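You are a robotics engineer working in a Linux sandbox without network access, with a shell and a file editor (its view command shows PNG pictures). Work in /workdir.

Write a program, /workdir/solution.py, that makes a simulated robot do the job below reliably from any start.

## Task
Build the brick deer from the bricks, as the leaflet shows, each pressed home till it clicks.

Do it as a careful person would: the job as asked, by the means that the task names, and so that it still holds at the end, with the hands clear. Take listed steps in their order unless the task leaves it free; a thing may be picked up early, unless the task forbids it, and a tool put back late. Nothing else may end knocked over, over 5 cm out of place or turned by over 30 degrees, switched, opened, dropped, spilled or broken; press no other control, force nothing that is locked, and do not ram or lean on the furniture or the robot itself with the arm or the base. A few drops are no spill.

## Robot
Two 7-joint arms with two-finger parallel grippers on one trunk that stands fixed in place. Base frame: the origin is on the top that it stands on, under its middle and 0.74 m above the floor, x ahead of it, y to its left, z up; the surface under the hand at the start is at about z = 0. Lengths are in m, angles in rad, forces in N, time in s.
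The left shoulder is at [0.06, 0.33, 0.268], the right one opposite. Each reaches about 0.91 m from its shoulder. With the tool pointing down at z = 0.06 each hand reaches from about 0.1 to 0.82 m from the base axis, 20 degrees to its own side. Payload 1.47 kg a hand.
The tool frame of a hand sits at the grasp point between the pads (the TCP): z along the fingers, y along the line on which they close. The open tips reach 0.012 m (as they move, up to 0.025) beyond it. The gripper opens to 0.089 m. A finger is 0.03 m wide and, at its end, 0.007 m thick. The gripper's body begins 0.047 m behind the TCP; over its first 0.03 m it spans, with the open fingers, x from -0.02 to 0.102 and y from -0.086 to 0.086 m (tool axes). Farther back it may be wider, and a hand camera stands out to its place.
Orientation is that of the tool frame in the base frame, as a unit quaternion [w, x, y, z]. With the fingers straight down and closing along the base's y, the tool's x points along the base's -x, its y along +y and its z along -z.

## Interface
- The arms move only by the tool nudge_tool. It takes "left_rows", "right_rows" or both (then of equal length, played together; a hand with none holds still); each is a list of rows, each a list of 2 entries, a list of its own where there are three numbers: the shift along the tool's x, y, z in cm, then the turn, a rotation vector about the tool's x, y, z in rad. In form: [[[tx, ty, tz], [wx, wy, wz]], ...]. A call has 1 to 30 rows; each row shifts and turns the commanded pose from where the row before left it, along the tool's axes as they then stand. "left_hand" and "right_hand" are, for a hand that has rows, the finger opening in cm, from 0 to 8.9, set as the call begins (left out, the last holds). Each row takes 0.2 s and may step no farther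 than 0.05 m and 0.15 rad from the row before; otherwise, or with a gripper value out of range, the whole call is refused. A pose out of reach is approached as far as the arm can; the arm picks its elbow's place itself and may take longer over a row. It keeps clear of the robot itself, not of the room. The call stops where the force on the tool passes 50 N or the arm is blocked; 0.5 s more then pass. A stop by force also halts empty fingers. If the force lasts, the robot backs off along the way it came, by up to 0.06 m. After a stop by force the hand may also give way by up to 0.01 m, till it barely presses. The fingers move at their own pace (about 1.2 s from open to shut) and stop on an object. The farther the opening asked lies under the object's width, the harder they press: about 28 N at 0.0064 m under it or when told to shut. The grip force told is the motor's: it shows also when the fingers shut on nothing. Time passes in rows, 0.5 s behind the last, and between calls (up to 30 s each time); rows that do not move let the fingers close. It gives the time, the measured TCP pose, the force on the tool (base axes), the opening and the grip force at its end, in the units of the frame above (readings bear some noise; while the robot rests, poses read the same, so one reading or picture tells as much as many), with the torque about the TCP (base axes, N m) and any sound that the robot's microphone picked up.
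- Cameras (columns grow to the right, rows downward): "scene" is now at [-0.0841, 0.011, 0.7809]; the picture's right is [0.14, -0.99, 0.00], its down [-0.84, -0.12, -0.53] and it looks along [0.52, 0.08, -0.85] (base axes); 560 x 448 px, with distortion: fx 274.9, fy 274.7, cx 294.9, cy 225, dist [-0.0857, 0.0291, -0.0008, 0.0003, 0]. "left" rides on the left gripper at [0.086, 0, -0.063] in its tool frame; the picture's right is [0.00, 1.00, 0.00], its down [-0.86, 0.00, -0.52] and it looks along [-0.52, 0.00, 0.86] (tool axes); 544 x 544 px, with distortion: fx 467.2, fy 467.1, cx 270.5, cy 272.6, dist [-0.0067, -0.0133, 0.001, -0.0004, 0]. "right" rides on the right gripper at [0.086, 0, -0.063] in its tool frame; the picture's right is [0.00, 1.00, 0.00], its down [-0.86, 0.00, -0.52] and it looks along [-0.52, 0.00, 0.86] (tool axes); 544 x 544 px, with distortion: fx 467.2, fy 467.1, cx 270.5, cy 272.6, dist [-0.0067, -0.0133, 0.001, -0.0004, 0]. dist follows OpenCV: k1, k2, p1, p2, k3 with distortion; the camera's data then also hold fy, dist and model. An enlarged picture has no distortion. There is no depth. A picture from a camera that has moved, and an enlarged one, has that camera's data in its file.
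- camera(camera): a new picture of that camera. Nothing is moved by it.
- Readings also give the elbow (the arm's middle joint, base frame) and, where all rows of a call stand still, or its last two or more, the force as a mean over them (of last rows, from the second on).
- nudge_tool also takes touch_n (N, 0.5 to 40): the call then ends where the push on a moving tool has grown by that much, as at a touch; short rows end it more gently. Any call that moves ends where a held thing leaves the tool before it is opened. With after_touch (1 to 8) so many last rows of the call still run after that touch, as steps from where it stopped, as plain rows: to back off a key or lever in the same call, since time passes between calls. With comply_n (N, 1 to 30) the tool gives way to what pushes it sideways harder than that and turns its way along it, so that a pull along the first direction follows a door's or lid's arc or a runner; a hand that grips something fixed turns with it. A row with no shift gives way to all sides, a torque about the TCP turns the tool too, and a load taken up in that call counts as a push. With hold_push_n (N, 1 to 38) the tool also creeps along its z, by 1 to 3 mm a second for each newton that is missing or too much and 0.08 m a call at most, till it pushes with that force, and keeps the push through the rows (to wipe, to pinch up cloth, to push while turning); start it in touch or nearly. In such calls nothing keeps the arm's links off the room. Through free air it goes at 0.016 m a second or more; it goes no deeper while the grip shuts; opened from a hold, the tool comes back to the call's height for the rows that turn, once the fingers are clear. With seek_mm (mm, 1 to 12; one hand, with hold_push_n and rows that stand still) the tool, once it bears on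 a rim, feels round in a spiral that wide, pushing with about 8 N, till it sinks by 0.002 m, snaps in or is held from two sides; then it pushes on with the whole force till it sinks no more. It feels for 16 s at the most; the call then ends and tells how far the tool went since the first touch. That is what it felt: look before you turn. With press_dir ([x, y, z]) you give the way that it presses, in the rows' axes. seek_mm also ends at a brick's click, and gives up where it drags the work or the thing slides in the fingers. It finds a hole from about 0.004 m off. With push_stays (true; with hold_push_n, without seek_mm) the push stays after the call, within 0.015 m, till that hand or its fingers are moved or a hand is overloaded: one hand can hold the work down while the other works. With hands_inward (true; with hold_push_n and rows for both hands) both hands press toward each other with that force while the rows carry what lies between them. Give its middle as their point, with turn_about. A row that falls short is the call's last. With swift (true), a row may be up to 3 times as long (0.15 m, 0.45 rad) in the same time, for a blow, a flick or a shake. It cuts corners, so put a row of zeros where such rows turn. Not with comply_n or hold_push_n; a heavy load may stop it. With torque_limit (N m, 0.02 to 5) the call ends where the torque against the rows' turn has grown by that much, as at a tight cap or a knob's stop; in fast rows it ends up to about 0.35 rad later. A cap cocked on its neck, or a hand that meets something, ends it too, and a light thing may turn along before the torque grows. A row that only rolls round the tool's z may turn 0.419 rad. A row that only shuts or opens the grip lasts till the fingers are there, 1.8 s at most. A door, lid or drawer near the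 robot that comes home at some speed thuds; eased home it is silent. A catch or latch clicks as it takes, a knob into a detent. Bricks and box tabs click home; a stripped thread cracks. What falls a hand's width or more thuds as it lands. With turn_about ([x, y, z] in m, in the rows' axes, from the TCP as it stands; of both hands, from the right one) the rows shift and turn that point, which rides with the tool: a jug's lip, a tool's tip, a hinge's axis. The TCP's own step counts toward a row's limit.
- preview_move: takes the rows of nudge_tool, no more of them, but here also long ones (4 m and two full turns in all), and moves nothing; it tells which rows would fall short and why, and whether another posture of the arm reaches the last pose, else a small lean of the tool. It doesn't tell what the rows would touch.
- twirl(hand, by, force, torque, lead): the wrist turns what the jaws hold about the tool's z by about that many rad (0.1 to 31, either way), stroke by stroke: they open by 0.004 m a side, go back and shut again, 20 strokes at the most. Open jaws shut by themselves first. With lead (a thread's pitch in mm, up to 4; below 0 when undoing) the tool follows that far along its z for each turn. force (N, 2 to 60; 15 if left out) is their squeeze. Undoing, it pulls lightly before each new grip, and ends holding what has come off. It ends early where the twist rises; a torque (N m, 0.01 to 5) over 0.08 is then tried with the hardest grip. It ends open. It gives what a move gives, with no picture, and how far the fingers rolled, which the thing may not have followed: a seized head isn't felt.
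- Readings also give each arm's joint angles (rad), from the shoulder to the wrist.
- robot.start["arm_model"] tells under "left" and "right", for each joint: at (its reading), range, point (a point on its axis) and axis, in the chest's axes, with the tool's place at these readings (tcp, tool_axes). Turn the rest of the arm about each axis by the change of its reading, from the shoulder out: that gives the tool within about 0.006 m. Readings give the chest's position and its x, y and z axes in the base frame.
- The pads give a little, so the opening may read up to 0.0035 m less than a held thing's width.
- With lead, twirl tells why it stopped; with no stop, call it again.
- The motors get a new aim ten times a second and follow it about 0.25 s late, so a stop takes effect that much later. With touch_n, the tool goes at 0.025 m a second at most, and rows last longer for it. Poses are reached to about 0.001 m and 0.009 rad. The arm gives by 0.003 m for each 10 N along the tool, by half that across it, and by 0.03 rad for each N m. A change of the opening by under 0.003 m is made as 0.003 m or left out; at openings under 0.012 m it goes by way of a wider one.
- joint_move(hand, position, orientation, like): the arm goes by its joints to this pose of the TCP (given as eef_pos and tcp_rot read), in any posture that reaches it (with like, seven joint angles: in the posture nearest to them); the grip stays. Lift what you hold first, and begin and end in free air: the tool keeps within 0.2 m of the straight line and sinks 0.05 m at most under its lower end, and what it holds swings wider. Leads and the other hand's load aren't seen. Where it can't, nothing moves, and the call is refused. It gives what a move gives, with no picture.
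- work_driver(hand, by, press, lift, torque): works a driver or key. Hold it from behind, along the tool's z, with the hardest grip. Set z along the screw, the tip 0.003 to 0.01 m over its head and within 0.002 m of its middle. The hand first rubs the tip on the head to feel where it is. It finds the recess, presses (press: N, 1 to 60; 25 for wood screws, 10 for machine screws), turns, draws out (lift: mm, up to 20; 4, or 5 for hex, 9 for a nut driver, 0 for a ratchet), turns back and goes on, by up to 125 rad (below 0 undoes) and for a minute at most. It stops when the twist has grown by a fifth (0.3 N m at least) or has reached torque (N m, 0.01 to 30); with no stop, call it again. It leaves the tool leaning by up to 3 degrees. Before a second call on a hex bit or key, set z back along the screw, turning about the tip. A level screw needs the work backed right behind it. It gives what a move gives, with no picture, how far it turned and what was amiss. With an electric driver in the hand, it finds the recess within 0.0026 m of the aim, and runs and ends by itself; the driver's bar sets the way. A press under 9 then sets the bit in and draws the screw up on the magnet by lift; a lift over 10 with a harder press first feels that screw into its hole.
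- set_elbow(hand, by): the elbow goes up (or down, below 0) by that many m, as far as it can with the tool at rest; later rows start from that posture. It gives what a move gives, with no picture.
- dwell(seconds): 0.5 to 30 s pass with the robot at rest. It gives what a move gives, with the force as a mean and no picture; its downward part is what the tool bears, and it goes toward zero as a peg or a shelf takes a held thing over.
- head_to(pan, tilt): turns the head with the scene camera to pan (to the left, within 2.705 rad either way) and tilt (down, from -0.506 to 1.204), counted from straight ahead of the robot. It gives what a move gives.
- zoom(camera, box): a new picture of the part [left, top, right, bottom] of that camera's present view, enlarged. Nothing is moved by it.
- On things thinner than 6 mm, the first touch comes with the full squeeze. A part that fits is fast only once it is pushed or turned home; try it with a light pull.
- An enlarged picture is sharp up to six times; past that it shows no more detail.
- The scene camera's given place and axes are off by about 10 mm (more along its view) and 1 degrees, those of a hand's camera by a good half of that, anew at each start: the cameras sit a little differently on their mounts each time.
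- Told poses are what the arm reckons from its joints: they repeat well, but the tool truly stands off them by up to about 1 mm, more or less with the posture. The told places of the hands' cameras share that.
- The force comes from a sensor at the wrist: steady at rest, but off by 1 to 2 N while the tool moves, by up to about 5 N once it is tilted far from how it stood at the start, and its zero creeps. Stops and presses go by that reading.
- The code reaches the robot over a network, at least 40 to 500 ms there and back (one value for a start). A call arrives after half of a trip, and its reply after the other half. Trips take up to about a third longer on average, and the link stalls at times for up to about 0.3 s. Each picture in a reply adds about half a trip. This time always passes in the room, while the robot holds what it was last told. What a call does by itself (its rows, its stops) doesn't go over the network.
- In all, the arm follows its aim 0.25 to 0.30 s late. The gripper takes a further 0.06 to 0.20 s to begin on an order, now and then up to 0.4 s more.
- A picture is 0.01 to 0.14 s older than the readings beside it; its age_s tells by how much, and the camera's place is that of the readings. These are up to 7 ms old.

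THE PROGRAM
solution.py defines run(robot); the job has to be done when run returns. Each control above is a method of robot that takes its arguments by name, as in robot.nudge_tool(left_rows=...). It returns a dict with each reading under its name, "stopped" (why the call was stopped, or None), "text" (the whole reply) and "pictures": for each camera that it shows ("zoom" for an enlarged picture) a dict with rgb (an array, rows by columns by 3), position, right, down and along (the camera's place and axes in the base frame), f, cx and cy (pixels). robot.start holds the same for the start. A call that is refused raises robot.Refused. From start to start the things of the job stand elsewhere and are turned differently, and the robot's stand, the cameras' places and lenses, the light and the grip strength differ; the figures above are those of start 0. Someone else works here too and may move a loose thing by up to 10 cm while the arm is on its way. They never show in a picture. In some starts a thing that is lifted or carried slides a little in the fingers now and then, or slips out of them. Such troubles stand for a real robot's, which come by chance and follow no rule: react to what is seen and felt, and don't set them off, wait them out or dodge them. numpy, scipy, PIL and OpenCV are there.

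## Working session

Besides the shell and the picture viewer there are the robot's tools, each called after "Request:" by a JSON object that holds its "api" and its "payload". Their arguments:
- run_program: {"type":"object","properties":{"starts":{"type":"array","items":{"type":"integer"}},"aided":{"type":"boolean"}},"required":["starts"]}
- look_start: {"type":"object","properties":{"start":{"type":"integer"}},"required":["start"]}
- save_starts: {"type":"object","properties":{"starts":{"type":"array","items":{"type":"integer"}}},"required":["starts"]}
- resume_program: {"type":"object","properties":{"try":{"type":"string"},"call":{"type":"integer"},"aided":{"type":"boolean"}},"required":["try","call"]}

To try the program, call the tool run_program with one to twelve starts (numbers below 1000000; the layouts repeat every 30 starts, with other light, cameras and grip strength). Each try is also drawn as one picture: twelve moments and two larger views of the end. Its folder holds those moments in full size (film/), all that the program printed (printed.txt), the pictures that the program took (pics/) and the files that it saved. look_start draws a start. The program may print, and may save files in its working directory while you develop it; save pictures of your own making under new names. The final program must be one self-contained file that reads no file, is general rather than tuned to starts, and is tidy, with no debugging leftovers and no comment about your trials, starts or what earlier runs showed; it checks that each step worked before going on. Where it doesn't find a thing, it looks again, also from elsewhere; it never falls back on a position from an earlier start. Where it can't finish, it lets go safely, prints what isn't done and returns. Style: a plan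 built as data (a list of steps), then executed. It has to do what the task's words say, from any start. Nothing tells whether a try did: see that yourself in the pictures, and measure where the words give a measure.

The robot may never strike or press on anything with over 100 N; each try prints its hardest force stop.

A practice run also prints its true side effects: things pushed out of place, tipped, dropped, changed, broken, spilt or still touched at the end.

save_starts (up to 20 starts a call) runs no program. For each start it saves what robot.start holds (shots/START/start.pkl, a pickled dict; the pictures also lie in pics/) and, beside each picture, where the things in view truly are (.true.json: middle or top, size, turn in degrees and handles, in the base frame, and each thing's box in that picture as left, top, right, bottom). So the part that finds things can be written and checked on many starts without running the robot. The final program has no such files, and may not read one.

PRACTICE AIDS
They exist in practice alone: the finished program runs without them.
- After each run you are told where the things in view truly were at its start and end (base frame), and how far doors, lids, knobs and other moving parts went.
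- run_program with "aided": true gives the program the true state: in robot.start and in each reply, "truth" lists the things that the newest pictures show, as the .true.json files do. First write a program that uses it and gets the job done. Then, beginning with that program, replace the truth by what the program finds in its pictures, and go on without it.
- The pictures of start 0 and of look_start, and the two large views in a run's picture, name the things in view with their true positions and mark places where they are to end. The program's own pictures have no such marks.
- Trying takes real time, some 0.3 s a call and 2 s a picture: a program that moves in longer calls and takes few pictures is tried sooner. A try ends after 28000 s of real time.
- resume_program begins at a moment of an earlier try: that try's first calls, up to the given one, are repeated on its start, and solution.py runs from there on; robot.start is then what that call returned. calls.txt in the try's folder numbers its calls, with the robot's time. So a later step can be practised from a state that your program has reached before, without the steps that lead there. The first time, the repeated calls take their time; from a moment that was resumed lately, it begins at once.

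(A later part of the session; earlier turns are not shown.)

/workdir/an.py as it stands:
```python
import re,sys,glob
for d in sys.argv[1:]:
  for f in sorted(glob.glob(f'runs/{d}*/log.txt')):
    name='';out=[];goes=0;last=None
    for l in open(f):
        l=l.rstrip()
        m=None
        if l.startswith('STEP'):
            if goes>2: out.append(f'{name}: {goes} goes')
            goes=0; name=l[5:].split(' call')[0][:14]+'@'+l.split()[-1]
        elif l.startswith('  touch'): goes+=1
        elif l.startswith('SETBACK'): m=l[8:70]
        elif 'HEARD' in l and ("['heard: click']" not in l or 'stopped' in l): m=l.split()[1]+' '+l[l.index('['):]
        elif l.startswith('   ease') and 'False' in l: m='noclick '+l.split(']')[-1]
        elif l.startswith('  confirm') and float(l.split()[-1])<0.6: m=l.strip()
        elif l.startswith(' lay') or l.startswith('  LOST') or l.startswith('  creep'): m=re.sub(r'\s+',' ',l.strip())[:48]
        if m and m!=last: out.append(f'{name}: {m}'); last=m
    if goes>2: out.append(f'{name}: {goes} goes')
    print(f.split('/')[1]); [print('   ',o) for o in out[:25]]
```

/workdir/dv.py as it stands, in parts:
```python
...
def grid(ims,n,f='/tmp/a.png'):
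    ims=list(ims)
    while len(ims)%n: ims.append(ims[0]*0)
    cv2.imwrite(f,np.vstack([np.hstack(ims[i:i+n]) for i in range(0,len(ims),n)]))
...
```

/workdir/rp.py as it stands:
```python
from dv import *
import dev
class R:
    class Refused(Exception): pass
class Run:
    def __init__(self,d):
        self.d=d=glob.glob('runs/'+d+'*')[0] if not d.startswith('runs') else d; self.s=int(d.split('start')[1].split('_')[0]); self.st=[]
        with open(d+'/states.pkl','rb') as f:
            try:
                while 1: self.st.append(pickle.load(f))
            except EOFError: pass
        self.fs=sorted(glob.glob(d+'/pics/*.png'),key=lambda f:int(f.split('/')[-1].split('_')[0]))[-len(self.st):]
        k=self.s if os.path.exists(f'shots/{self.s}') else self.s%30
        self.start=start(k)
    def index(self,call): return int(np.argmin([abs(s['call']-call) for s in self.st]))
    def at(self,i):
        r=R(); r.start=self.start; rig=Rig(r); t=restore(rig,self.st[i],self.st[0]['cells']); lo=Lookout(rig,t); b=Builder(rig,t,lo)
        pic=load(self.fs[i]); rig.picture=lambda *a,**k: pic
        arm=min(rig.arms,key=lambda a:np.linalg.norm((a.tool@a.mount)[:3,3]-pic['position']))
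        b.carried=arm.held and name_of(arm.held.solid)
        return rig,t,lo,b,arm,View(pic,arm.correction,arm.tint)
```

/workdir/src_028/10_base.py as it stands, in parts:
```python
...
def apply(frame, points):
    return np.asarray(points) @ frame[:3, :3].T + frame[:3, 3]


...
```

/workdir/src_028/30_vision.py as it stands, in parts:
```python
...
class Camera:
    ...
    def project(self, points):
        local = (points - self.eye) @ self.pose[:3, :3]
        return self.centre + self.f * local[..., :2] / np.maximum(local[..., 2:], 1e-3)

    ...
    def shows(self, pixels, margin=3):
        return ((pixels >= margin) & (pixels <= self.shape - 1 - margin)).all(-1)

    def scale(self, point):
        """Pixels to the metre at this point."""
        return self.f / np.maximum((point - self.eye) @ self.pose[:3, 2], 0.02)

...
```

Request:
{"api": "run_program", "payload": {"starts": [64,69,72,74,75,76,78,79,80,81,83,84]}}

```text
start 64: the program ran to its end; ended at 1048 s after 688 calls; force stops 0; side effects: none; picture: runs/028_start64/film.png
truly, at the start (base frame, m): green base plate middle [0.55, -0.066, 0.005], turned 83.0 degrees; black two-by-two brick middle [0.335, -0.007, 0.012], turned 7.0 degrees; black two-by-two brick middle [0.745, -0.203, 0.012], turned 52.0 degrees; brown two-by-two brick middle [0.32, -0.188, 0.012], turned 83.0 degrees; brown two-by-two brick middle [0.661, -0.18, 0.012], turned -133.0 degrees; brown two-by-six brick middle [0.152, -0.075, 0.012], turned -31.0 degrees; white two-by-two sloped brick middle [0.771, -0.078, 0.012], turned -33.0 degrees; white two-by-two brick middle [0.712, 0.215, 0.012], turned -167.0 degrees; brown two-by-two brick middle [0.737, 0.0, 0.012], turned 24.0 degrees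; brown two-by-three brick middle [0.687, 0.118, 0.012], turned 67.0 degrees; brown two-by-four building plate middle [0.443, 0.164, 0.005], turned -2.0 degrees; beige one-by-two brick middle [0.764, 0.056, 0.012], turned -19.0 degrees; beige one-by-two brick middle [0.485, 0.063, 0.012], turned 7.0 degrees; beige one-by-four building plate middle [0.225, 0.192, 0.005], turned -84.0 degrees; beige one-by-four building plate middle [0.406, 0.113, 0.005], turned 175.0 degrees; leaflet middle [0.463, -0.34, 0.133], turned -174.0 degrees
truly, at the end (base frame, m): green base plate middle [0.534, -0.069, 0.005], turned 84.0 degrees; black two-by-two brick middle [0.537, -0.037, 0.018], turned -96.0 degrees; black two-by-two brick middle [0.531, -0.101, 0.018], turned -96.0 degrees; brown two-by-two brick middle [0.537, -0.037, 0.037], turned 174.0 degrees; brown two-by-two brick middle [0.531, -0.101, 0.037], turned -6.0 degrees; brown two-by-six brick middle [0.534, -0.069, 0.057], turned 84.0 degrees; white two-by-two sloped brick middle [0.531, -0.101, 0.076], turned 84.0 degrees; white two-by-two brick middle [0.537, -0.037, 0.076], turned 84.0 degrees; brown two-by-two brick middle [0.537, -0.037, 0.095], turned -96.0 degrees; brown two-by-three brick middle [0.538, -0.029, 0.114], turned -96.0 degrees; brown two-by-four building plate middle [0.537, -0.037, 0.127], turned 174.0 degrees; beige one-by-two brick middle [0.513, -0.035, 0.14], turned 84.0 degrees; beige one-by-two brick middle [0.561, -0.04, 0.14], turned -96.0 degrees; beige one-by-four building plate middle [0.513, -0.035, 0.153], turned 84.0 degrees; beige one-by-four building plate middle [0.561, -0.04, 0.153], turned -96.0 degrees
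left antler's stem: the beige 1x2 is not where it was
The deer is built.

start 69: the program ran to its end; ended at 1199 s after 732 calls; force stops 0; side effects: none; picture: runs/028_start69/film.png
truly, at the start (base frame, m): green base plate middle [0.288, -0.253, 0.005], turned 172.0 degrees; black two-by-two brick middle [0.417, -0.101, 0.012], turned 166.0 degrees; black two-by-two brick middle [0.165, -0.115, 0.012], turned -48.0 degrees; brown two-by-two brick middle [0.449, -0.373, 0.012], turned 56.0 degrees; brown two-by-two brick middle [0.169, 0.154, 0.012], turned -65.0 degrees; brown two-by-six brick middle [0.387, -0.484, 0.012], turned -84.0 degrees; white two-by-two sloped brick middle [0.061, 0.17, 0.012], turned 110.0 degrees; white two-by-two brick middle [0.185, 0.094, 0.012], turned -45.0 degrees; brown two-by-two brick middle [0.16, -0.014, 0.012], turned -36.0 degrees; brown two-by-three brick middle [0.11, 0.086, 0.012], turned -135.0 degrees; brown two-by-four building plate middle [0.051, -0.197, 0.005], turned -43.0 degrees; beige one-by-two brick middle [0.02, 0.119, 0.012], turned -139.0 degrees; beige one-by-two brick middle [0.461, -0.257, 0.012], turned -164.0 degrees; beige one-by-four building plate middle [0.464, -0.32, 0.005], turned 138.0 degrees; beige one-by-four building plate middle [-0.088, -0.148, 0.005], turned 116.0 degrees; leaflet middle [0.586, -0.04, 0.133], turned -42.0 degrees
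truly, at the end (base frame, m): green base plate middle [0.277, -0.245, 0.005], turned 173.0 degrees; black two-by-two brick middle [0.245, -0.241, 0.018], turned 173.0 degrees; black two-by-two brick middle [0.309, -0.249, 0.018], turned 173.0 degrees; brown two-by-two brick middle [0.309, -0.249, 0.037], turned -7.0 degrees; brown two-by-two brick middle [0.245, -0.241, 0.095], turned 173.0 degrees; brown two-by-six brick middle [0.277, -0.245, 0.057], turned 173.0 degrees; white two-by-two sloped brick middle [0.309, -0.249, 0.076], turned 173.0 degrees; white two-by-two brick middle [0.245, -0.241, 0.076], turned -7.0 degrees; brown two-by-two brick middle [0.245, -0.241, 0.037], turned 173.0 degrees; brown two-by-three brick middle [0.237, -0.24, 0.114], turned 173.0 degrees; brown two-by-four building plate middle [0.245, -0.241, 0.127], turned -97.0 degrees; beige one-by-two brick middle [0.243, -0.265, 0.14], turned -7.0 degrees; beige one-by-two brick middle [0.248, -0.217, 0.14], turned -7.0 degrees; beige one-by-four building plate middle [0.248, -0.218, 0.153], turned -7.0 degrees; beige one-by-four building plate middle [0.243, -0.265, 0.153], turned 173.0 degrees
tail: the brick is not in the left hand
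The deer is built.

start 72: the program ran to its end; ended at 923 s after 641 calls; force stops 0; side effects: none; picture: runs/028_start72/film.png
truly, at the start (base frame, m): green base plate middle [0.201, -0.08, 0.005], turned -22.0 degrees; black two-by-two brick middle [0.078, 0.181, 0.012], turned -46.0 degrees; black two-by-two brick middle [0.595, 0.365, 0.012], turned 169.0 degrees; brown two-by-two brick middle [0.296, 0.207, 0.012], turned 58.0 degrees; brown two-by-two brick middle [0.513, 0.15, 0.012], turned -125.0 degrees; brown two-by-six brick middle [0.37, -0.015, 0.012], turned 113.0 degrees; white two-by-two sloped brick middle [0.188, 0.125, 0.012], turned -39.0 degrees; white two-by-two brick middle [0.194, 0.37, 0.012], turned -64.0 degrees; brown two-by-two brick middle [0.408, 0.392, 0.012], turned 13.0 degrees; brown two-by-three brick middle [0.489, 0.062, 0.012], turned 115.0 degrees; brown two-by-four building plate middle [0.412, 0.112, 0.005], turned -94.0 degrees; beige one-by-two brick middle [0.252, 0.347, 0.012], turned 88.0 degrees; beige one-by-two brick middle [0.275, 0.037, 0.012], turned -148.0 degrees; beige one-by-four building plate middle [0.112, 0.107, 0.005], turned 160.0 degrees; beige one-by-four building plate middle [0.348, 0.292, 0.005], turned 0.0 degrees; leaflet middle [0.51, -0.141, 0.133], turned -135.0 degrees
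truly, at the end (base frame, m): green base plate middle [0.192, -0.083, 0.005], turned -23.0 degrees; black two-by-two brick middle [0.162, -0.07, 0.018], turned -23.0 degrees; black two-by-two brick middle [0.221, -0.095, 0.018], turned 67.0 degrees; brown two-by-two brick middle [0.162, -0.07, 0.095], turned 67.0 degrees; brown two-by-two brick middle [0.221, -0.095, 0.037], turned -23.0 degrees; brown two-by-six brick middle [0.192, -0.083, 0.057], turned -23.0 degrees; white two-by-two sloped brick middle [0.221, -0.095, 0.076], turned 157.0 degrees; white two-by-two brick middle [0.162, -0.07, 0.076], turned -113.0 degrees; brown two-by-two brick middle [0.162, -0.07, 0.037], turned -23.0 degrees; brown two-by-three brick middle [0.155, -0.067, 0.114], turned 157.0 degrees; brown two-by-four building plate middle [0.162, -0.071, 0.127], turned 67.0 degrees; beige one-by-two brick middle [0.153, -0.093, 0.14], turned 157.0 degrees; beige one-by-two brick middle [0.172, -0.049, 0.14], turned 157.0 degrees; beige one-by-four building plate middle [0.171, -0.049, 0.153], turned -23.0 degrees; beige one-by-four building plate middle [0.153, -0.093, 0.153], turned 157.0 degrees
The deer is built.

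start 74: the program ran to its end; ended at 977 s after 675 calls; force stops 0; side effects: none; picture: runs/028_start74/film.png
truly, at the start (base frame, m): green base plate middle [0.349, 0.333, 0.005], turned 65.0 degrees; black two-by-two brick middle [0.032, 0.155, 0.012], turned 167.0 degrees; black two-by-two brick middle [0.415, 0.243, 0.012], turned 106.0 degrees; brown two-by-two brick middle [0.148, -0.009, 0.012], turned -130.0 degrees; brown two-by-two brick middle [0.699, 0.191, 0.012], turned -94.0 degrees; brown two-by-six brick middle [0.467, 0.164, 0.012], turned 95.0 degrees; white two-by-two sloped brick middle [0.352, 0.152, 0.012], turned 123.0 degrees; white two-by-two brick middle [0.49, 0.302, 0.012], turned 19.0 degrees; brown two-by-two brick middle [0.659, 0.382, 0.012], turned -19.0 degrees; brown two-by-three brick middle [0.635, 0.527, 0.012], turned 125.0 degrees; brown two-by-four building plate middle [0.281, 0.027, 0.005], turned 143.0 degrees; beige one-by-two brick middle [0.3, 0.547, 0.012], turned 65.0 degrees; beige one-by-two brick middle [0.137, 0.144, 0.012], turned 86.0 degrees; beige one-by-four building plate middle [0.276, 0.126, 0.005], turned -60.0 degrees; beige one-by-four building plate middle [0.605, 0.257, 0.005], turned -126.0 degrees; leaflet middle [0.541, -0.063, 0.133], turned -144.0 degrees
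truly, at the end (base frame, m): green base plate middle [0.334, 0.332, 0.005], turned 64.0 degrees; black two-by-two brick middle [0.348, 0.361, 0.018], turned 64.0 degrees; black two-by-two brick middle [0.32, 0.303, 0.018], turned -26.0 degrees; brown two-by-two brick middle [0.348, 0.361, 0.037], turned -26.0 degrees; brown two-by-two brick middle [0.348, 0.361, 0.095], turned 154.0 degrees; brown two-by-six brick middle [0.334, 0.332, 0.057], turned -116.0 degrees; white two-by-two sloped brick middle [0.32, 0.303, 0.076], turned 64.0 degrees; white two-by-two brick middle [0.348, 0.361, 0.076], turned -116.0 degrees; brown two-by-two brick middle [0.32, 0.303, 0.037], turned -26.0 degrees; brown two-by-three brick middle [0.351, 0.368, 0.114], turned 64.0 degrees; brown two-by-four building plate middle [0.348, 0.361, 0.127], turned -26.0 degrees; beige one-by-two brick middle [0.369, 0.351, 0.14], turned 64.0 degrees; beige one-by-two brick middle [0.326, 0.372, 0.14], turned -116.0 degrees; beige one-by-four building plate middle [0.326, 0.372, 0.152], turned -116.0 degrees; beige one-by-four building plate middle [0.369, 0.351, 0.153], turned -116.0 degrees
left antler's stem: the way down is not clear
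left antler's stem: the way down is not clear
The deer is built.

start 75: the program ran to its end; ended at 1362 s after 824 calls; force stops 0; side effects: none; picture: runs/028_start75/film.png
truly, at the start (base frame, m): green base plate middle [0.285, 0.231, 0.005], turned -130.0 degrees; black two-by-two brick middle [0.47, 0.141, 0.012], turned -108.0 degrees; black two-by-two brick middle [0.677, 0.145, 0.012], turned 113.0 degrees; brown two-by-two brick middle [0.012, 0.193, 0.012], turned 10.0 degrees; brown two-by-two brick middle [0.444, 0.522, 0.012], turned -22.0 degrees; brown two-by-six brick middle [0.165, -0.063, 0.012], turned 106.0 degrees; white two-by-two sloped brick middle [0.336, 0.073, 0.012], turned -57.0 degrees; white two-by-two brick middle [0.555, 0.512, 0.012], turned -150.0 degrees; brown two-by-two brick middle [0.3, 0.404, 0.012], turned -122.0 degrees; brown two-by-three brick middle [0.451, 0.345, 0.012], turned -34.0 degrees; brown two-by-four building plate middle [0.233, 0.06, 0.005], turned -144.0 degrees; beige one-by-two brick middle [0.652, 0.464, 0.012], turned 11.0 degrees; beige one-by-two brick middle [0.294, -0.012, 0.012], turned -36.0 degrees; beige one-by-four building plate middle [0.401, 0.12, 0.005], turned -28.0 degrees; beige one-by-four building plate middle [0.366, 0.345, 0.005], turned 140.0 degrees; leaflet middle [0.502, -0.074, 0.133], turned -142.0 degrees
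truly, at the end (base frame, m): green base plate middle [0.271, 0.229, 0.005], turned -128.0 degrees; black two-by-two brick middle [0.251, 0.204, 0.018], turned -128.0 degrees; black two-by-two brick middle [0.291, 0.254, 0.018], turned -38.0 degrees; brown two-by-two brick middle [0.291, 0.255, 0.095], turned 142.0 degrees; brown two-by-two brick middle [0.251, 0.204, 0.037], turned 52.0 degrees; brown two-by-six brick middle [0.271, 0.229, 0.057], turned 52.0 degrees; white two-by-two sloped brick middle [0.251, 0.204, 0.076], turned 52.0 degrees; white two-by-two brick middle [0.291, 0.255, 0.076], turned -38.0 degrees; brown two-by-two brick middle [0.291, 0.254, 0.037], turned -128.0 degrees; brown two-by-three brick middle [0.296, 0.261, 0.114], turned -128.0 degrees; brown two-by-four building plate middle [0.291, 0.255, 0.127], turned 142.0 degrees; beige one-by-two brick middle [0.272, 0.27, 0.14], turned 51.0 degrees; beige one-by-two brick middle [0.309, 0.24, 0.14], turned 52.0 degrees; beige one-by-four building plate middle [0.309, 0.24, 0.153], turned -129.0 degrees; beige one-by-four building plate middle [0.272, 0.27, 0.152], turned 51.0 degrees
front hoof: the left arm was stopped: stopped (left hand): the held thing left the tool; the commanded pose is now the measured one
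The deer is built.

start 76: the program ran to its end; ended at 1001 s after 655 calls; force stops 0; side effects: none; picture: runs/028_start76/film.png
truly, at the start (base frame, m): green base plate middle [0.312, -0.015, 0.005], turned 98.0 degrees; black two-by-two brick middle [0.286, -0.288, 0.012], turned -138.0 degrees; black two-by-two brick middle [0.425, 0.102, 0.012], turned -152.0 degrees; brown two-by-two brick middle [0.469, -0.157, 0.012], turned 3.0 degrees; brown two-by-two brick middle [0.164, 0.107, 0.012], turned 142.0 degrees; brown two-by-six brick middle [0.427, -0.239, 0.012], turned -134.0 degrees; white two-by-two sloped brick middle [0.488, 0.252, 0.012], turned -180.0 degrees; white two-by-two brick middle [0.348, 0.188, 0.012], turned 84.0 degrees; brown two-by-two brick middle [0.414, 0.024, 0.012], turned 37.0 degrees; brown two-by-three brick middle [0.355, 0.339, 0.012], turned 116.0 degrees; brown two-by-four building plate middle [0.174, -0.271, 0.005], turned 111.0 degrees; beige one-by-two brick middle [0.173, 0.04, 0.012], turned 107.0 degrees; beige one-by-two brick middle [0.264, -0.203, 0.012], turned 179.0 degrees; beige one-by-four building plate middle [0.372, -0.373, 0.005], turned -91.0 degrees; beige one-by-four building plate middle [0.196, -0.102, 0.005], turned -13.0 degrees; leaflet middle [0.644, -0.043, 0.133], turned -90.0 degrees
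truly, at the end (base frame, m): green base plate middle [0.3, -0.015, 0.005], turned 98.0 degrees; black two-by-two brick middle [0.296, 0.017, 0.018], turned -172.0 degrees; black two-by-two brick middle [0.304, -0.046, 0.018], turned -82.0 degrees; brown two-by-two brick middle [0.304, -0.046, 0.037], turned -82.0 degrees; brown two-by-two brick middle [0.295, 0.017, 0.095], turned 98.0 degrees; brown two-by-six brick middle [0.3, -0.015, 0.057], turned 98.0 degrees; white two-by-two sloped brick middle [0.304, -0.046, 0.076], turned 98.0 degrees; white two-by-two brick middle [0.295, 0.017, 0.076], turned 98.0 degrees; brown two-by-two brick middle [0.296, 0.017, 0.037], turned -172.0 degrees; brown two-by-three brick middle [0.294, 0.025, 0.114], turned 98.0 degrees; brown two-by-four building plate middle [0.295, 0.017, 0.127], turned 8.0 degrees; beige one-by-two brick middle [0.271, 0.014, 0.14], turned 98.0 degrees; beige one-by-two brick middle [0.319, 0.02, 0.14], turned -82.0 degrees; beige one-by-four building plate middle [0.271, 0.014, 0.153], turned 98.0 degrees; beige one-by-four building plate middle [0.319, 0.02, 0.153], turned 98.0 degrees
hind leg: the brown 2x2 is not where it was
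The deer is built.

start 78: the program ran to its end; ended at 949 s after 622 calls; force stops 0; side effects: none; picture: runs/028_start78/film.png
truly, at the start (base frame, m): green base plate middle [0.283, 0.302, 0.005], turned 127.0 degrees; black two-by-two brick middle [0.331, -0.033, 0.012], turned -147.0 degrees; black two-by-two brick middle [0.602, 0.337, 0.012], turned -57.0 degrees; brown two-by-two brick middle [0.273, 0.12, 0.012], turned -158.0 degrees; brown two-by-two brick middle [0.591, 0.488, 0.012], turned -129.0 degrees; brown two-by-six brick middle [0.068, 0.14, 0.012], turned -137.0 degrees; white two-by-two sloped brick middle [0.55, 0.244, 0.012], turned 143.0 degrees; white two-by-two brick middle [0.476, 0.357, 0.012], turned -15.0 degrees; brown two-by-two brick middle [0.333, 0.157, 0.012], turned -16.0 degrees; brown two-by-three brick middle [0.537, 0.548, 0.012], turned 140.0 degrees; brown two-by-four building plate middle [0.413, 0.216, 0.005], turned -95.0 degrees; beige one-by-two brick middle [0.411, 0.328, 0.012], turned 153.0 degrees; beige one-by-two brick middle [0.179, 0.235, 0.012], turned -19.0 degrees; beige one-by-four building plate middle [0.456, 0.144, 0.005], turned -11.0 degrees; beige one-by-four building plate middle [0.456, 0.438, 0.005], turned -56.0 degrees; leaflet middle [0.585, -0.022, 0.133], turned -137.0 degrees
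truly, at the end (base frame, m): green base plate middle [0.274, 0.296, 0.005], turned 126.0 degrees; black two-by-two brick middle [0.255, 0.322, 0.018], turned -144.0 degrees; black two-by-two brick middle [0.293, 0.269, 0.018], turned 36.0 degrees; brown two-by-two brick middle [0.255, 0.322, 0.037], turned -144.0 degrees; brown two-by-two brick middle [0.255, 0.321, 0.095], turned -145.0 degrees; brown two-by-six brick middle [0.274, 0.295, 0.057], turned 126.0 degrees; white two-by-two sloped brick middle [0.292, 0.269, 0.076], turned 125.0 degrees; white two-by-two brick middle [0.255, 0.321, 0.076], turned -55.0 degrees; brown two-by-two brick middle [0.293, 0.269, 0.037], turned 126.0 degrees; brown two-by-three brick middle [0.25, 0.328, 0.114], turned -55.0 degrees; brown two-by-four building plate middle [0.255, 0.321, 0.127], turned 35.0 degrees; beige one-by-two brick middle [0.274, 0.335, 0.14], turned -55.0 degrees; beige one-by-two brick middle [0.235, 0.307, 0.14], turned -55.0 degrees; beige one-by-four building plate middle [0.235, 0.307, 0.153], turned 125.0 degrees; beige one-by-four building plate middle [0.274, 0.335, 0.153], turned 125.0 degrees
The deer is built.

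start 79: the program ran to its end; ended at 1542 s after 977 calls; force stops 0; side effects: none; picture: runs/028_start79/film.png
truly, at the start (base frame, m): green base plate middle [0.324, 0.373, 0.005], turned -137.0 degrees; black two-by-two brick middle [0.346, 0.15, 0.012], turned -27.0 degrees; black two-by-two brick middle [0.318, 0.543, 0.012], turned -3.0 degrees; brown two-by-two brick middle [0.148, 0.16, 0.012], turned -144.0 degrees; brown two-by-two brick middle [0.629, 0.394, 0.012], turned -50.0 degrees; brown two-by-six brick middle [0.494, 0.248, 0.012], turned 130.0 degrees; white two-by-two sloped brick middle [0.65, 0.478, 0.012], turned -29.0 degrees; white two-by-two brick middle [0.281, 0.181, 0.012], turned -37.0 degrees; brown two-by-two brick middle [0.639, 0.221, 0.012], turned 153.0 degrees; brown two-by-three brick middle [0.582, 0.344, 0.012], turned 115.0 degrees; brown two-by-four building plate middle [0.43, 0.101, 0.005], turned -51.0 degrees; beige one-by-two brick middle [0.562, 0.182, 0.012], turned 43.0 degrees; beige one-by-two brick middle [0.21, -0.048, 0.012], turned 7.0 degrees; beige one-by-four building plate middle [0.043, 0.205, 0.005], turned -134.0 degrees; beige one-by-four building plate middle [0.455, 0.428, 0.005], turned 73.0 degrees; leaflet middle [0.545, -0.052, 0.133], turned -140.0 degrees
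truly, at the end (base frame, m): green base plate middle [0.303, 0.369, 0.005], turned -138.0 degrees; black two-by-two brick middle [0.279, 0.348, 0.018], turned 42.0 degrees; black two-by-two brick middle [0.327, 0.391, 0.018], turned -138.0 degrees; brown two-by-two brick middle [0.326, 0.391, 0.095], turned -138.0 degrees; brown two-by-two brick middle [0.279, 0.348, 0.037], turned 132.0 degrees; brown two-by-six brick middle [0.303, 0.369, 0.057], turned -138.0 degrees; white two-by-two sloped brick middle [0.279, 0.348, 0.076], turned 42.0 degrees; white two-by-two brick middle [0.326, 0.391, 0.076], turned 42.0 degrees; brown two-by-two brick middle [0.327, 0.391, 0.037], turned 132.0 degrees; brown two-by-three brick middle [0.332, 0.396, 0.114], turned 42.0 degrees; brown two-by-four building plate middle [0.326, 0.391, 0.127], turned -48.0 degrees; beige one-by-two brick middle [0.342, 0.373, 0.14], turned -138.0 degrees; beige one-by-two brick middle [0.31, 0.409, 0.14], turned 42.0 degrees; beige one-by-four building plate middle [0.31, 0.409, 0.153], turned 42.0 degrees; beige one-by-four building plate middle [0.342, 0.373, 0.153], turned 42.0 degrees
left antler's stem: the work is not where it was
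left antler's stem: the work is not where it was
left antler's stem: the brick is not in its seat
left antler's stem: the beige 1x2 is not where it was
The deer is built.

start 80: the program ran to its end; ended at 1146 s after 707 calls; force stops 0; side effects: none; picture: runs/028_start80/film.png
truly, at the start (base frame, m): green base plate middle [0.468, -0.032, 0.005], turned -93.0 degrees; black two-by-two brick middle [0.654, -0.195, 0.012], turned -85.0 degrees; black two-by-two brick middle [0.305, 0.167, 0.012], turned -72.0 degrees; brown two-by-two brick middle [0.804, -0.044, 0.012], turned 131.0 degrees; brown two-by-two brick middle [0.211, -0.081, 0.012], turned 51.0 degrees; brown two-by-six brick middle [0.413, 0.165, 0.012], turned -93.0 degrees; white two-by-two sloped brick middle [0.164, -0.163, 0.012], turned -172.0 degrees; white two-by-two brick middle [0.347, -0.303, 0.012], turned 96.0 degrees; brown two-by-two brick middle [0.105, 0.09, 0.012], turned 51.0 degrees; brown two-by-three brick middle [0.198, 0.139, 0.012], turned -170.0 degrees; brown two-by-four building plate middle [0.567, 0.141, 0.005], turned 97.0 degrees; beige one-by-two brick middle [0.325, -0.188, 0.012], turned 88.0 degrees; beige one-by-two brick middle [0.631, -0.122, 0.012], turned 171.0 degrees; beige one-by-four building plate middle [0.581, 0.041, 0.005], turned -117.0 degrees; beige one-by-four building plate middle [0.316, 0.013, 0.005], turned -156.0 degrees; leaflet middle [0.519, 0.346, 0.133], turned 4.0 degrees
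truly, at the end (base frame, m): green base plate middle [0.455, -0.031, 0.005], turned -93.0 degrees; black two-by-two brick middle [0.457, 0.001, 0.018], turned -93.0 degrees; black two-by-two brick middle [0.454, -0.063, 0.018], turned 87.0 degrees; brown two-by-two brick middle [0.453, -0.063, 0.037], turned -3.0 degrees; brown two-by-two brick middle [0.457, 0.001, 0.037], turned -3.0 degrees; brown two-by-six brick middle [0.455, -0.031, 0.057], turned -93.0 degrees; white two-by-two sloped brick middle [0.453, -0.063, 0.076], turned 87.0 degrees; white two-by-two brick middle [0.456, 0.001, 0.076], turned -93.0 degrees; brown two-by-two brick middle [0.456, 0.001, 0.095], turned -3.0 degrees; brown two-by-three brick middle [0.457, 0.009, 0.114], turned 87.0 degrees; brown two-by-four building plate middle [0.456, 0.001, 0.127], turned -3.0 degrees; beige one-by-two brick middle [0.432, 0.003, 0.14], turned -93.0 degrees; beige one-by-two brick middle [0.48, 0.0, 0.14], turned 87.0 degrees; beige one-by-four building plate middle [0.48, 0.0, 0.153], turned -93.0 degrees; beige one-by-four building plate middle [0.432, 0.003, 0.152], turned -93.0 degrees
front hoof: the black 2x2 is not where it was
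tail: the left arm was stopped: stopped (left hand): the held thing left the tool; the commanded pose is now the measured one
neck: the brown 2x2 is not where it was
neck: no brown 2x2 is to be found
right antler's stem: the beige 1x2 is not where it was
The deer is built.

start 81: the program ran to its end; ended at 1125 s after 705 calls; force stops 0; side effects: none; picture: runs/028_start81/film.png
truly, at the start (base frame, m): green base plate middle [0.367, -0.019, 0.005], turned 80.0 degrees; black two-by-two brick middle [0.21, 0.071, 0.012], turned 7.0 degrees; black two-by-two brick middle [0.213, 0.14, 0.012], turned 162.0 degrees; brown two-by-two brick middle [0.182, -0.023, 0.012], turned -167.0 degrees; brown two-by-two brick middle [0.094, -0.026, 0.012], turned -74.0 degrees; brown two-by-six brick middle [0.076, -0.12, 0.012], turned 91.0 degrees; white two-by-two sloped brick middle [0.137, 0.116, 0.012], turned -95.0 degrees; white two-by-two brick middle [0.218, 0.394, 0.012], turned -91.0 degrees; brown two-by-two brick middle [0.077, 0.21, 0.012], turned -43.0 degrees; brown two-by-three brick middle [0.217, 0.237, 0.012], turned -153.0 degrees; brown two-by-four building plate middle [0.168, -0.098, 0.005], turned -143.0 degrees; beige one-by-two brick middle [0.322, 0.356, 0.012], turned 124.0 degrees; beige one-by-two brick middle [0.103, -0.2, 0.012], turned 29.0 degrees; beige one-by-four building plate middle [0.422, -0.157, 0.005], turned -130.0 degrees; beige one-by-four building plate middle [0.361, 0.156, 0.005], turned 165.0 degrees; leaflet middle [0.585, 0.0, 0.133], turned -90.0 degrees
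truly, at the end (base frame, m): green base plate middle [0.36, -0.016, 0.005], turned 82.0 degrees; black two-by-two brick middle [0.355, -0.047, 0.018], turned 82.0 degrees; black two-by-two brick middle [0.364, 0.016, 0.018], turned 82.0 degrees; brown two-by-two brick middle [0.355, -0.047, 0.037], turned -98.0 degrees; brown two-by-two brick middle [0.364, 0.016, 0.037], turned -98.0 degrees; brown two-by-six brick middle [0.36, -0.016, 0.057], turned -98.0 degrees; white two-by-two sloped brick middle [0.355, -0.047, 0.076], turned 82.0 degrees; white two-by-two brick middle [0.364, 0.016, 0.076], turned -98.0 degrees; brown two-by-two brick middle [0.364, 0.016, 0.095], turned -98.0 degrees; brown two-by-three brick middle [0.365, 0.024, 0.114], turned 81.0 degrees; brown two-by-four building plate middle [0.364, 0.016, 0.127], turned -8.0 degrees; beige one-by-two brick middle [0.387, 0.013, 0.14], turned 82.0 degrees; beige one-by-two brick middle [0.34, 0.02, 0.14], turned -98.0 degrees; beige one-by-four building plate middle [0.34, 0.02, 0.152], turned -99.0 degrees; beige one-by-four building plate middle [0.387, 0.013, 0.153], turned 82.0 degrees
front leg: there is no clear way for the right arm
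The deer is built.

start 83: the program ran to its end; ended at 1264 s after 717 calls; force stops 0; side effects: none; picture: runs/028_start83/film.png
truly, at the start (base frame, m): green base plate middle [0.282, 0.127, 0.005], turned 9.0 degrees; black two-by-two brick middle [0.663, -0.158, 0.012], turned 127.0 degrees; black two-by-two brick middle [0.133, -0.135, 0.012], turned -98.0 degrees; brown two-by-two brick middle [0.619, 0.091, 0.012], turned -121.0 degrees; brown two-by-two brick middle [0.325, -0.052, 0.012], turned -125.0 degrees; brown two-by-six brick middle [0.741, -0.038, 0.012], turned -131.0 degrees; white two-by-two sloped brick middle [0.085, 0.172, 0.012], turned -178.0 degrees; white two-by-two brick middle [0.388, -0.153, 0.012], turned 29.0 degrees; brown two-by-two brick middle [0.145, 0.103, 0.012], turned 58.0 degrees; brown two-by-three brick middle [0.501, -0.01, 0.012], turned 165.0 degrees; brown two-by-four building plate middle [0.523, 0.124, 0.005], turned -73.0 degrees; beige one-by-two brick middle [0.223, -0.037, 0.012], turned 48.0 degrees; beige one-by-two brick middle [0.634, -0.025, 0.012], turned 120.0 degrees; beige one-by-four building plate middle [0.424, 0.095, 0.005], turned 93.0 degrees; beige one-by-four building plate middle [0.122, -0.068, 0.005], turned -96.0 degrees; leaflet middle [0.451, 0.335, 0.133], turned 0.0 degrees
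truly, at the end (base frame, m): green base plate middle [0.273, 0.113, 0.005], turned 9.0 degrees; black two-by-two brick middle [0.242, 0.109, 0.018], turned 8.0 degrees; black two-by-two brick middle [0.305, 0.118, 0.018], turned -81.0 degrees; brown two-by-two brick middle [0.305, 0.118, 0.095], turned 9.0 degrees; brown two-by-two brick middle [0.305, 0.118, 0.037], turned -82.0 degrees; brown two-by-six brick middle [0.273, 0.113, 0.057], turned 9.0 degrees; white two-by-two sloped brick middle [0.242, 0.109, 0.076], turned 9.0 degrees; white two-by-two brick middle [0.305, 0.118, 0.076], turned -171.0 degrees; brown two-by-two brick middle [0.242, 0.109, 0.037], turned 8.0 degrees; brown two-by-three brick middle [0.313, 0.119, 0.114], turned 9.0 degrees; brown two-by-four building plate middle [0.305, 0.118, 0.127], turned -82.0 degrees; beige one-by-two brick middle [0.308, 0.095, 0.14], turned -172.0 degrees; beige one-by-two brick middle [0.301, 0.142, 0.14], turned 8.0 degrees; beige one-by-four building plate middle [0.308, 0.095, 0.153], turned 9.0 degrees; beige one-by-four building plate middle [0.301, 0.142, 0.152], turned -172.0 degrees
body: the right hand was stopped on its way down
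tail: the white slope is not where it was
tail: the white slope is not where it was
The deer is built.

start 84: the program ran to its end; ended at 952 s after 689 calls; force stops 0; side effects: none; picture: runs/028_start84/film.png
truly, at the start (base frame, m): green base plate middle [0.497, -0.083, 0.005], turned 2.0 degrees; black two-by-two brick middle [0.309, -0.055, 0.012], turned -51.0 degrees; black two-by-two brick middle [0.402, 0.158, 0.012], turned 58.0 degrees; brown two-by-two brick middle [0.507, 0.105, 0.012], turned -4.0 degrees; brown two-by-two brick middle [0.724, 0.28, 0.012], turned 35.0 degrees; brown two-by-six brick middle [0.216, 0.178, 0.012], turned 91.0 degrees; white two-by-two sloped brick middle [0.816, -0.081, 0.012], turned 41.0 degrees; white two-by-two brick middle [0.668, -0.147, 0.012], turned -14.0 degrees; brown two-by-two brick middle [0.723, 0.173, 0.012], turned -116.0 degrees; brown two-by-three brick middle [0.733, -0.004, 0.012], turned 78.0 degrees; brown two-by-four building plate middle [0.321, 0.142, 0.005], turned 132.0 degrees; beige one-by-two brick middle [0.644, -0.211, 0.012], turned 50.0 degrees; beige one-by-two brick middle [0.12, 0.077, 0.012], turned -133.0 degrees; beige one-by-four building plate middle [0.439, 0.052, 0.005], turned -8.0 degrees; beige one-by-four building plate middle [0.609, 0.005, 0.005], turned -26.0 degrees; leaflet middle [0.547, -0.353, 0.133], turned -178.0 degrees
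truly, at the end (base frame, m): green base plate middle [0.482, -0.089, 0.005], turned 1.0 degrees; black two-by-two brick middle [0.45, -0.09, 0.018], turned -179.0 degrees; black two-by-two brick middle [0.514, -0.088, 0.018], turned 1.0 degrees; brown two-by-two brick middle [0.45, -0.09, 0.037], turned -89.0 degrees; brown two-by-two brick middle [0.514, -0.088, 0.095], turned -179.0 degrees; brown two-by-six brick middle [0.482, -0.089, 0.057], turned 1.0 degrees; white two-by-two sloped brick middle [0.45, -0.09, 0.076], turned 1.0 degrees; white two-by-two brick middle [0.514, -0.088, 0.076], turned -89.0 degrees; brown two-by-two brick middle [0.514, -0.088, 0.037], turned 1.0 degrees; brown two-by-three brick middle [0.522, -0.088, 0.114], turned -179.0 degrees; brown two-by-four building plate middle [0.514, -0.089, 0.127], turned 91.0 degrees; beige one-by-two brick middle [0.513, -0.065, 0.14], turned 1.0 degrees; beige one-by-two brick middle [0.514, -0.113, 0.14], turned -179.0 degrees; beige one-by-four building plate middle [0.514, -0.113, 0.153], turned 1.0 degrees; beige one-by-four building plate middle [0.513, -0.065, 0.153], turned 1.0 degrees
body: the brown 2x6 is not where it was
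tail: the white slope is not where it was
tail: the white slope is not where it was
The deer is built.
```

```bash
cd /workdir; python3 an.py 028 | grep -v ": lay \|[0-9] \[\]$" | cut -c1-100
```

```text
028_start64
    left antler's @521: the beige 1x2 is not where it was
    left antler's @529: 568 ['heard: click, pop']
028_start69
    hind hoof@25: confirm 177 0.58
    front hoof@65: 3 goes
    body@205: noclick  1.85 False
    tail@316: the brick is not in the left hand
    tail@328: LOST at [ 267.5 -9.4 116.4 -127.02 127.38 -0.18]
028_start72
028_start74
    front hoof@101: confirm 177 0.55
    neck@381: confirm 177 0.59
    left antler's @554: the way down is not clear
028_start75
    hind hoof@24: confirm 177 0.48
    hind hoof@24: 3 goes
    front hoof@75: 138 ['heard: thud']
    front hoof@75: the left arm was stopped: stopped (left hand): the held thing 
    front hoof@138: LOST at [575.6 175.3 172.3 179.72 3.95 1.44] 0.0
    tail@345: 5 goes
    chest@405: 444 ['heard: click, pop']
    neck@469: confirm 177 0.58
    left antler's @706: noclick  -0.25 False
028_start76
    hind leg@126: the brown 2x2 is not where it was
    right antler's@560: 4 goes
028_start78
028_start79
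    hind hoof@24: 3 goes
    front hoof@90: 5 goes
    neck@427: 5 goes
    left antler's @618: noclick  3.05 False
    left antler's @618: 666 ['heard: pop']
    left antler's @618: confirm 113 0.13
    left antler's @618: the work is not where it was
    left antler's @677: confirm 113 0.17
    left antler's @677: the work is not where it was
    left antler's @699: confirm 119 0.07
    left antler's @699: confirm 62 0.16
    left antler's @699: confirm 8 0.25
    left antler's @699: the brick is not in its seat
    left antler's @740: the beige 1x2 is not where it was
    left antler's @764: noclick  0.25 False
028_start80
    front hoof@74: the black 2x2 is not where it was
    tail@259: 269 ['heard: thud']
    tail@259: the left arm was stopped: stopped (left hand): the held thing 
    tail@269: LOST at [ 318. -140. 148.2 -168.96 61.05 -0.72] 
    neck@369: the brown 2x2 is not where it was
    neck@375: no brown 2x2 is to be found
    right antler's@552: the beige 1x2 is not where it was
028_start81
    front leg@155: there is no clear way for the right arm
028_start83
    body@197: creep stopped [-0.2 -1. 0.6] [ -0.24 -0.07 -30.2
    body@197: the right hand was stopped on its way down
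    body@209: LOST at [ 404.4 -8.3 82.7 119.44 -119.95 14.5 ] 
    tail@255: the white slope is not where it was
    tail@299: 3 goes
    right antler's@498: 527 ['heard: pop']
    left antler's @531: 3 goes
    left antler's @611: 3 goes
028_start84
    front hoof@70: 3 goes
    body@196: the brown 2x6 is not where it was
    tail@272: the white slope is not where it was
    brow@478: 4 goes
    right antler's@531: 5 goes
```

```bash
cd /workdir; sed -n "/STEP left antler's stem/,/STEP right antler's top/p" runs/028_start79/log.txt | grep -v "travel\|  at " | sed 's/  */ /g' | cut -c1-110 | head -64
```

```text
STEP left antler's stem call 618
 take beige 1x2 left [210.95 -47.86 -0.02 -0.01 0.01 7.03] (0, 0, -1) to None lean -0.0 0.032 0.0
 survey left 1 0 known 3 green 0.0
 moved by [-0.25 -0.13 -0.04] from survey [-0.59 -0.08 -0.06]
 gripped 0.0316 [ 0. -0.12 0.07 -0.16 -0.01 -0.17] [-0.2 -0.3 0. ]
 held [-0.13 -0.81 0.71 0.01 -0.95 -0.1 ] 0.64
 survey left 0 3 known 2 green 0.0
 seat [ 0.04 0.37 0.47 -0.08] 0.72
 held [ 0.62 -0.28 -0.46 0.01 -0.46 0.16] 0.75
 seat [ 0.34 -0.19 -0.09 -0.11] 0.69
 touch 3.87 [-0.05 2.94] [-0.6 -0.1 2.5]
 held [ 0.16 0.26 0.08 0.01 -0.43 0.05] 0.77
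 seat [-0.26 0.27 -0.27 -0.02] 0.74
 settle -0.27 [ 0.52 0.12 -1. ]
 touch 3.85 [ 0.02 -0.14] [-0.2 0.3 2.7]
 press [-0.2 0.3 2.7] [0. 0. 0. 0. 0. 0.] 5
 press [0.2 1. 3.8] [-0.34 0.23 0.3 0.1 -0.05 0. ] 10.0
 press [-0.1 0.1 6.3] [-0.34 0.23 0.3 0.15 0.06 0.1 ] 10.0
 press [0. 2.6 7.4] [-0.19 0.36 0.7 0.12 -0.3 -0. ] 10.0
 press [1.9 1.6 8.4] [-0.32 0.51 0.7 0.16 -0.2 -0. ] 10.0
 press [1.9 1.5 8.5] [-0.32 0.51 0.7 0.16 -0.2 -0. ] 10.0
 press [1.7 1.4 8.6] [-0.39 0.59 0.7 0.16 -0.2 -0. ] 10.0
 press [-1.4 -0.1 11.7] [-0.4 0.45 0.8 0.12 -0.3 -0. ] 10.0
 ease [0.3 0. 0.4] 3.05 False
 survey left 0 1 known 2 green 0.0
 seat [ 0.73 1.14 -0.07 -0.24] 0.56
 press [0.4 0.4 1.6] [0. 0. 0. 0. 0. 0.] 12
 HEARD 666 nudge_tool None ['heard: pop']
 press [-0.1 -0.1 0.6] [-1.67 -0.67 2.3 0.04 -0.11 -0.11] 12
 press [-0.1 -0.2 2.5] [-1.09 -0.42 2.9 0.2 -0.54 0. ] 12
 press [-1. -0.1 4.9] [-1.6 -0.6 2.8 0.16 -0.43 -0.11] 12
 press [-1.3 -0.5 7.9] [-1.38 -0.55 2.9 0.25 -0.64 0.26] 12
 press [-0.3 0.2 9.2] [-1.45 -0.47 3. 0.31 -0.49 0.26] 12
 press [-1.1 0. 11.3] [-1.31 -0.48 3. 0.43 -0.81 0.26] 12
 survey left 0 1 known 2 green 0.0
 seat [ 1.56 -1.69 -0.21 -0.13] 0.56
 confirm 113 0.13
 survey left 0 1 known 2 green 0.0
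 seat [0. 0. 0. 0.] 0.0
SETBACK the work is not where it was
STEP left antler's stem call 677
 base fit [311.7 373.91 0.3 -0.05 -0.04 41.86] 0.63 0.0
 survey left 0 1 known 2 green 0.0
 seat [ 0.93 0.69 -0.22 -0.44] 0.55
 press [-0.2 0.5 3.9] [0. 0. 0. 0. 0. 0.] 12
 press [0.3 1. 4.9] [-0.38 -0.33 0.1 0.04 -0.11 0.11] 12
 press [0.6 0.6 6.4] [-0.38 -0.33 0.1 -0. -0. 0.11] 12
 press [1.2 1.6 7.1] [-0.9 -0.8 0.49 0.12 -0.32 0.11] 12
 press [ 0.7 0.6 10. ] [-0.99 -1.01 0.59 0.12 -0.32 0.11] 12
 press [ 0. -0.2 0. ] [-4.01 -1.15 7.47 0.41 -1.07 -0. ] 12
 survey left 0 3 known 2 green 0.0
 seat [ 4.11 -1.34 -0.17 0.15] 0.53
 confirm 113 0.17
 survey left 0 1 known 2 green 0.0
 seat [0. 0. 0. 0.] 0.0
SETBACK the work is not where it was
STEP left antler's stem call 699
 base fit [312.15 374.23 0.38 -0.06 0.01 41.87] 0.62 0.0
 survey left 0 3 known 2 green 0.0
 seat [ 0.99 0.98 -1.42 -0.7 ] 0.46
 press [0.4 0.6 2.3] [0. 0. 0. 0. 0. 0.] 12
 press [0.9 0.4 4.5] [ 0.02 0.28 -0. -0.08 -0.47 0. ] 12
 press [1.8 0.8 5.6] [-0.16 0.79 -0. 0.02 -0.51 -0.05] 12
 press [1.6 1. 7.4] [-0.24 0.72 0.1 -0.04 -0.36 0.11] 12
```

```bash
cd /workdir; sed -n "/STEP left antler's stem call 699/,/STEP right antler's top/p" runs/028_start79/log.txt | grep -v "travel\|  at \|survey\|  held\|  seat" | sed 's/  */ /g' | cut -c1-100 | sed -n '7,60p'; python3 - <<'P'
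from rp import *
r=Run('runs/028_start79'); ims=[]
for i,s in enumerate(r.st):
    if 630<=s['call']<=745 and 'scene' not in r.fs[i]:
        rig,t,lo,b,arm,v=r.at(i); p=apply(t.base,(0.032,0.012,0.135)); h=int(0.05*v.scale(p))
        if not v.shows(v.project(p)): continue
        im=cv2.resize(cv2.getRectSubPix(v.rgb[...,::-1].copy(),(2*h,2*h),tuple(map(float,v.project(p)))),(220,220),interpolation=cv2.INTER_AREA); cv2.putText(im,f"call {s['call']}",(3,12),0,.45,(0,255,255)); ims.append(im)
grid(ims[:18],6)
P
```

```text
 press [0.5 0.5 9.5] [-0.24 0.72 0.1 -0.04 -0.36 0.11] 12
 press [-0.8 0.4 11.4] [-0.47 0.38 0.2 -0.65 -0.33 0.1 ] 12
 confirm 119 0.07
 confirm 62 0.16
 confirm 8 0.25
SETBACK the brick is not in its seat
STEP left antler's stem call 724
 take beige 1x2 left [318.66 413.75 132.15 0. 0. 42.21] (0, 0, -1) to (0, 0, -1) lean -0.0 0.032 1.1
 gripped 0.0316 [0.23 0.56 0.13 0.26 0.01 0.01] [-0.5 -0.5 -0.4]
 lay [414.19 86.87 0. 0. 0. 90. ] (0, 0, -1) 0.0
 HEARD 737 nudge_tool stopped in row 13 (left hand): the force on the tool changed by as much as was
 laid [ 0.47 -0.23 -3.85 0.34 -0.13 0.11] [-0.3 -0.7 0.1]
STEP left antler's stem call 740
 take beige 1x2 left [414.19 86.87 0. 0. 0. 90. ] (0, 0, -1) to None lean 0.0 0.032 0.42
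 gone beige 1x2 [414.19 86.87 0. 0. 0. 90. ]
SETBACK the beige 1x2 is not where it was
STEP left antler's stem call 743
 take beige 1x2 right [424.86 88.16 7.41 -69.19 69.51 -69.65] (0, 1, 0) to (0, 0, -1) lean -0.0 0.03
 gripped 0.0316 [-0.38 -0.77 0.22 -0.11 0. 0.03] [-0.3 -0.5 0.4]
 lay [ 414.19 86.87 0. -0. -0. -135.12] (0, 0, -1) 1.25
 HEARD 761 nudge_tool stopped in row 13 (right hand): the force on the tool changed by as much as wa
 laid [ 3.26 0.47 -1.42 0.04 -0.14 0.07] [-0.7 0. -0.6]
STEP left antler's stem call 764
 take beige 1x2 left [ 414.19 86.87 0. -0. -0. -135.12] (0, 0, -1) to None lean -0.0 0.016 0.6
 gripped 0.0157 [-0.43 -0.2 -0.11 -0. -0. 0.19] [-0.6 -0.5 -0.1]
 touch 3.41 [-0.3 2.6] [-0.9 -0.5 2.6]
 settle -0.9 [ 0.63 -0.23 -1. ]
 touch 3.15 [0.07 0.19] [-0.9 -0.3 2.7]
 press [-0.9 -0.3 2.7] [0. 0. 0. 0. 0. 0.] 10.0
 press [0.5 0. 3.8] [ 0.07 -0.07 0.3 -0.19 0.17 -0. ] 10.0
 press [1.2 0.3 6. ] [-0.15 -0.13 0.7 -0.19 0.17 -0.15] 10.0
 press [1.9 0.4 4.9] [-0.89 -0.64 1.5 -0.19 0.17 -0.15] 10.0
 press [1.3 0.4 4.7] [-1.96 -0.78 2.7 0.05 -0.47 -0.15] 10.0
 press [-1.9 -0.8 8.5] [-1.81 -0.65 2.8 0.16 -0.43 -0.04] 10.0
 press [-0.9 -0.3 9.6] [-1.81 -0.65 2.9 0.05 -0.47 0. ] 10.0
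 ease [-0.2 -0.3 0.1] 0.25 False
 press [1.2 0.2 2.5] [0. 0. 0. 0. 0. 0.] 12
 HEARD 814 nudge_tool None ['heard: click']
 press [1.2 0.7 4.2] [-0.21 0.08 0.1 -0.3 -0.11 -0. ] 12
 press [1.4 1. 5.4] [-0.7 0.18 0.1 -0.15 -0.06 -0. ] 12
 press [0.8 2.4 7.3] [-0.39 0.59 0.2 -0.05 -0.1 0. ] 12
 press [0.7 0.6 9.5] [-0.39 0.59 0.2 -0.5 -0.28 -0. ] 12
 press [ 1.8 0.9 10.3] [-0.53 0.6 0.3 -0.35 -0.22 -0. ] 12
 press [ 1.5 1.2 10.5] [-0.6 0.67 0.3 -0.35 -0.22 -0. ] 12
 press [-1.6 -0.2 13.9] [-0.61 0.53 0.4 -0.5 -0.28 -0. ] 12
 confirm 119 0.8
STEP right antler's top call 824
```

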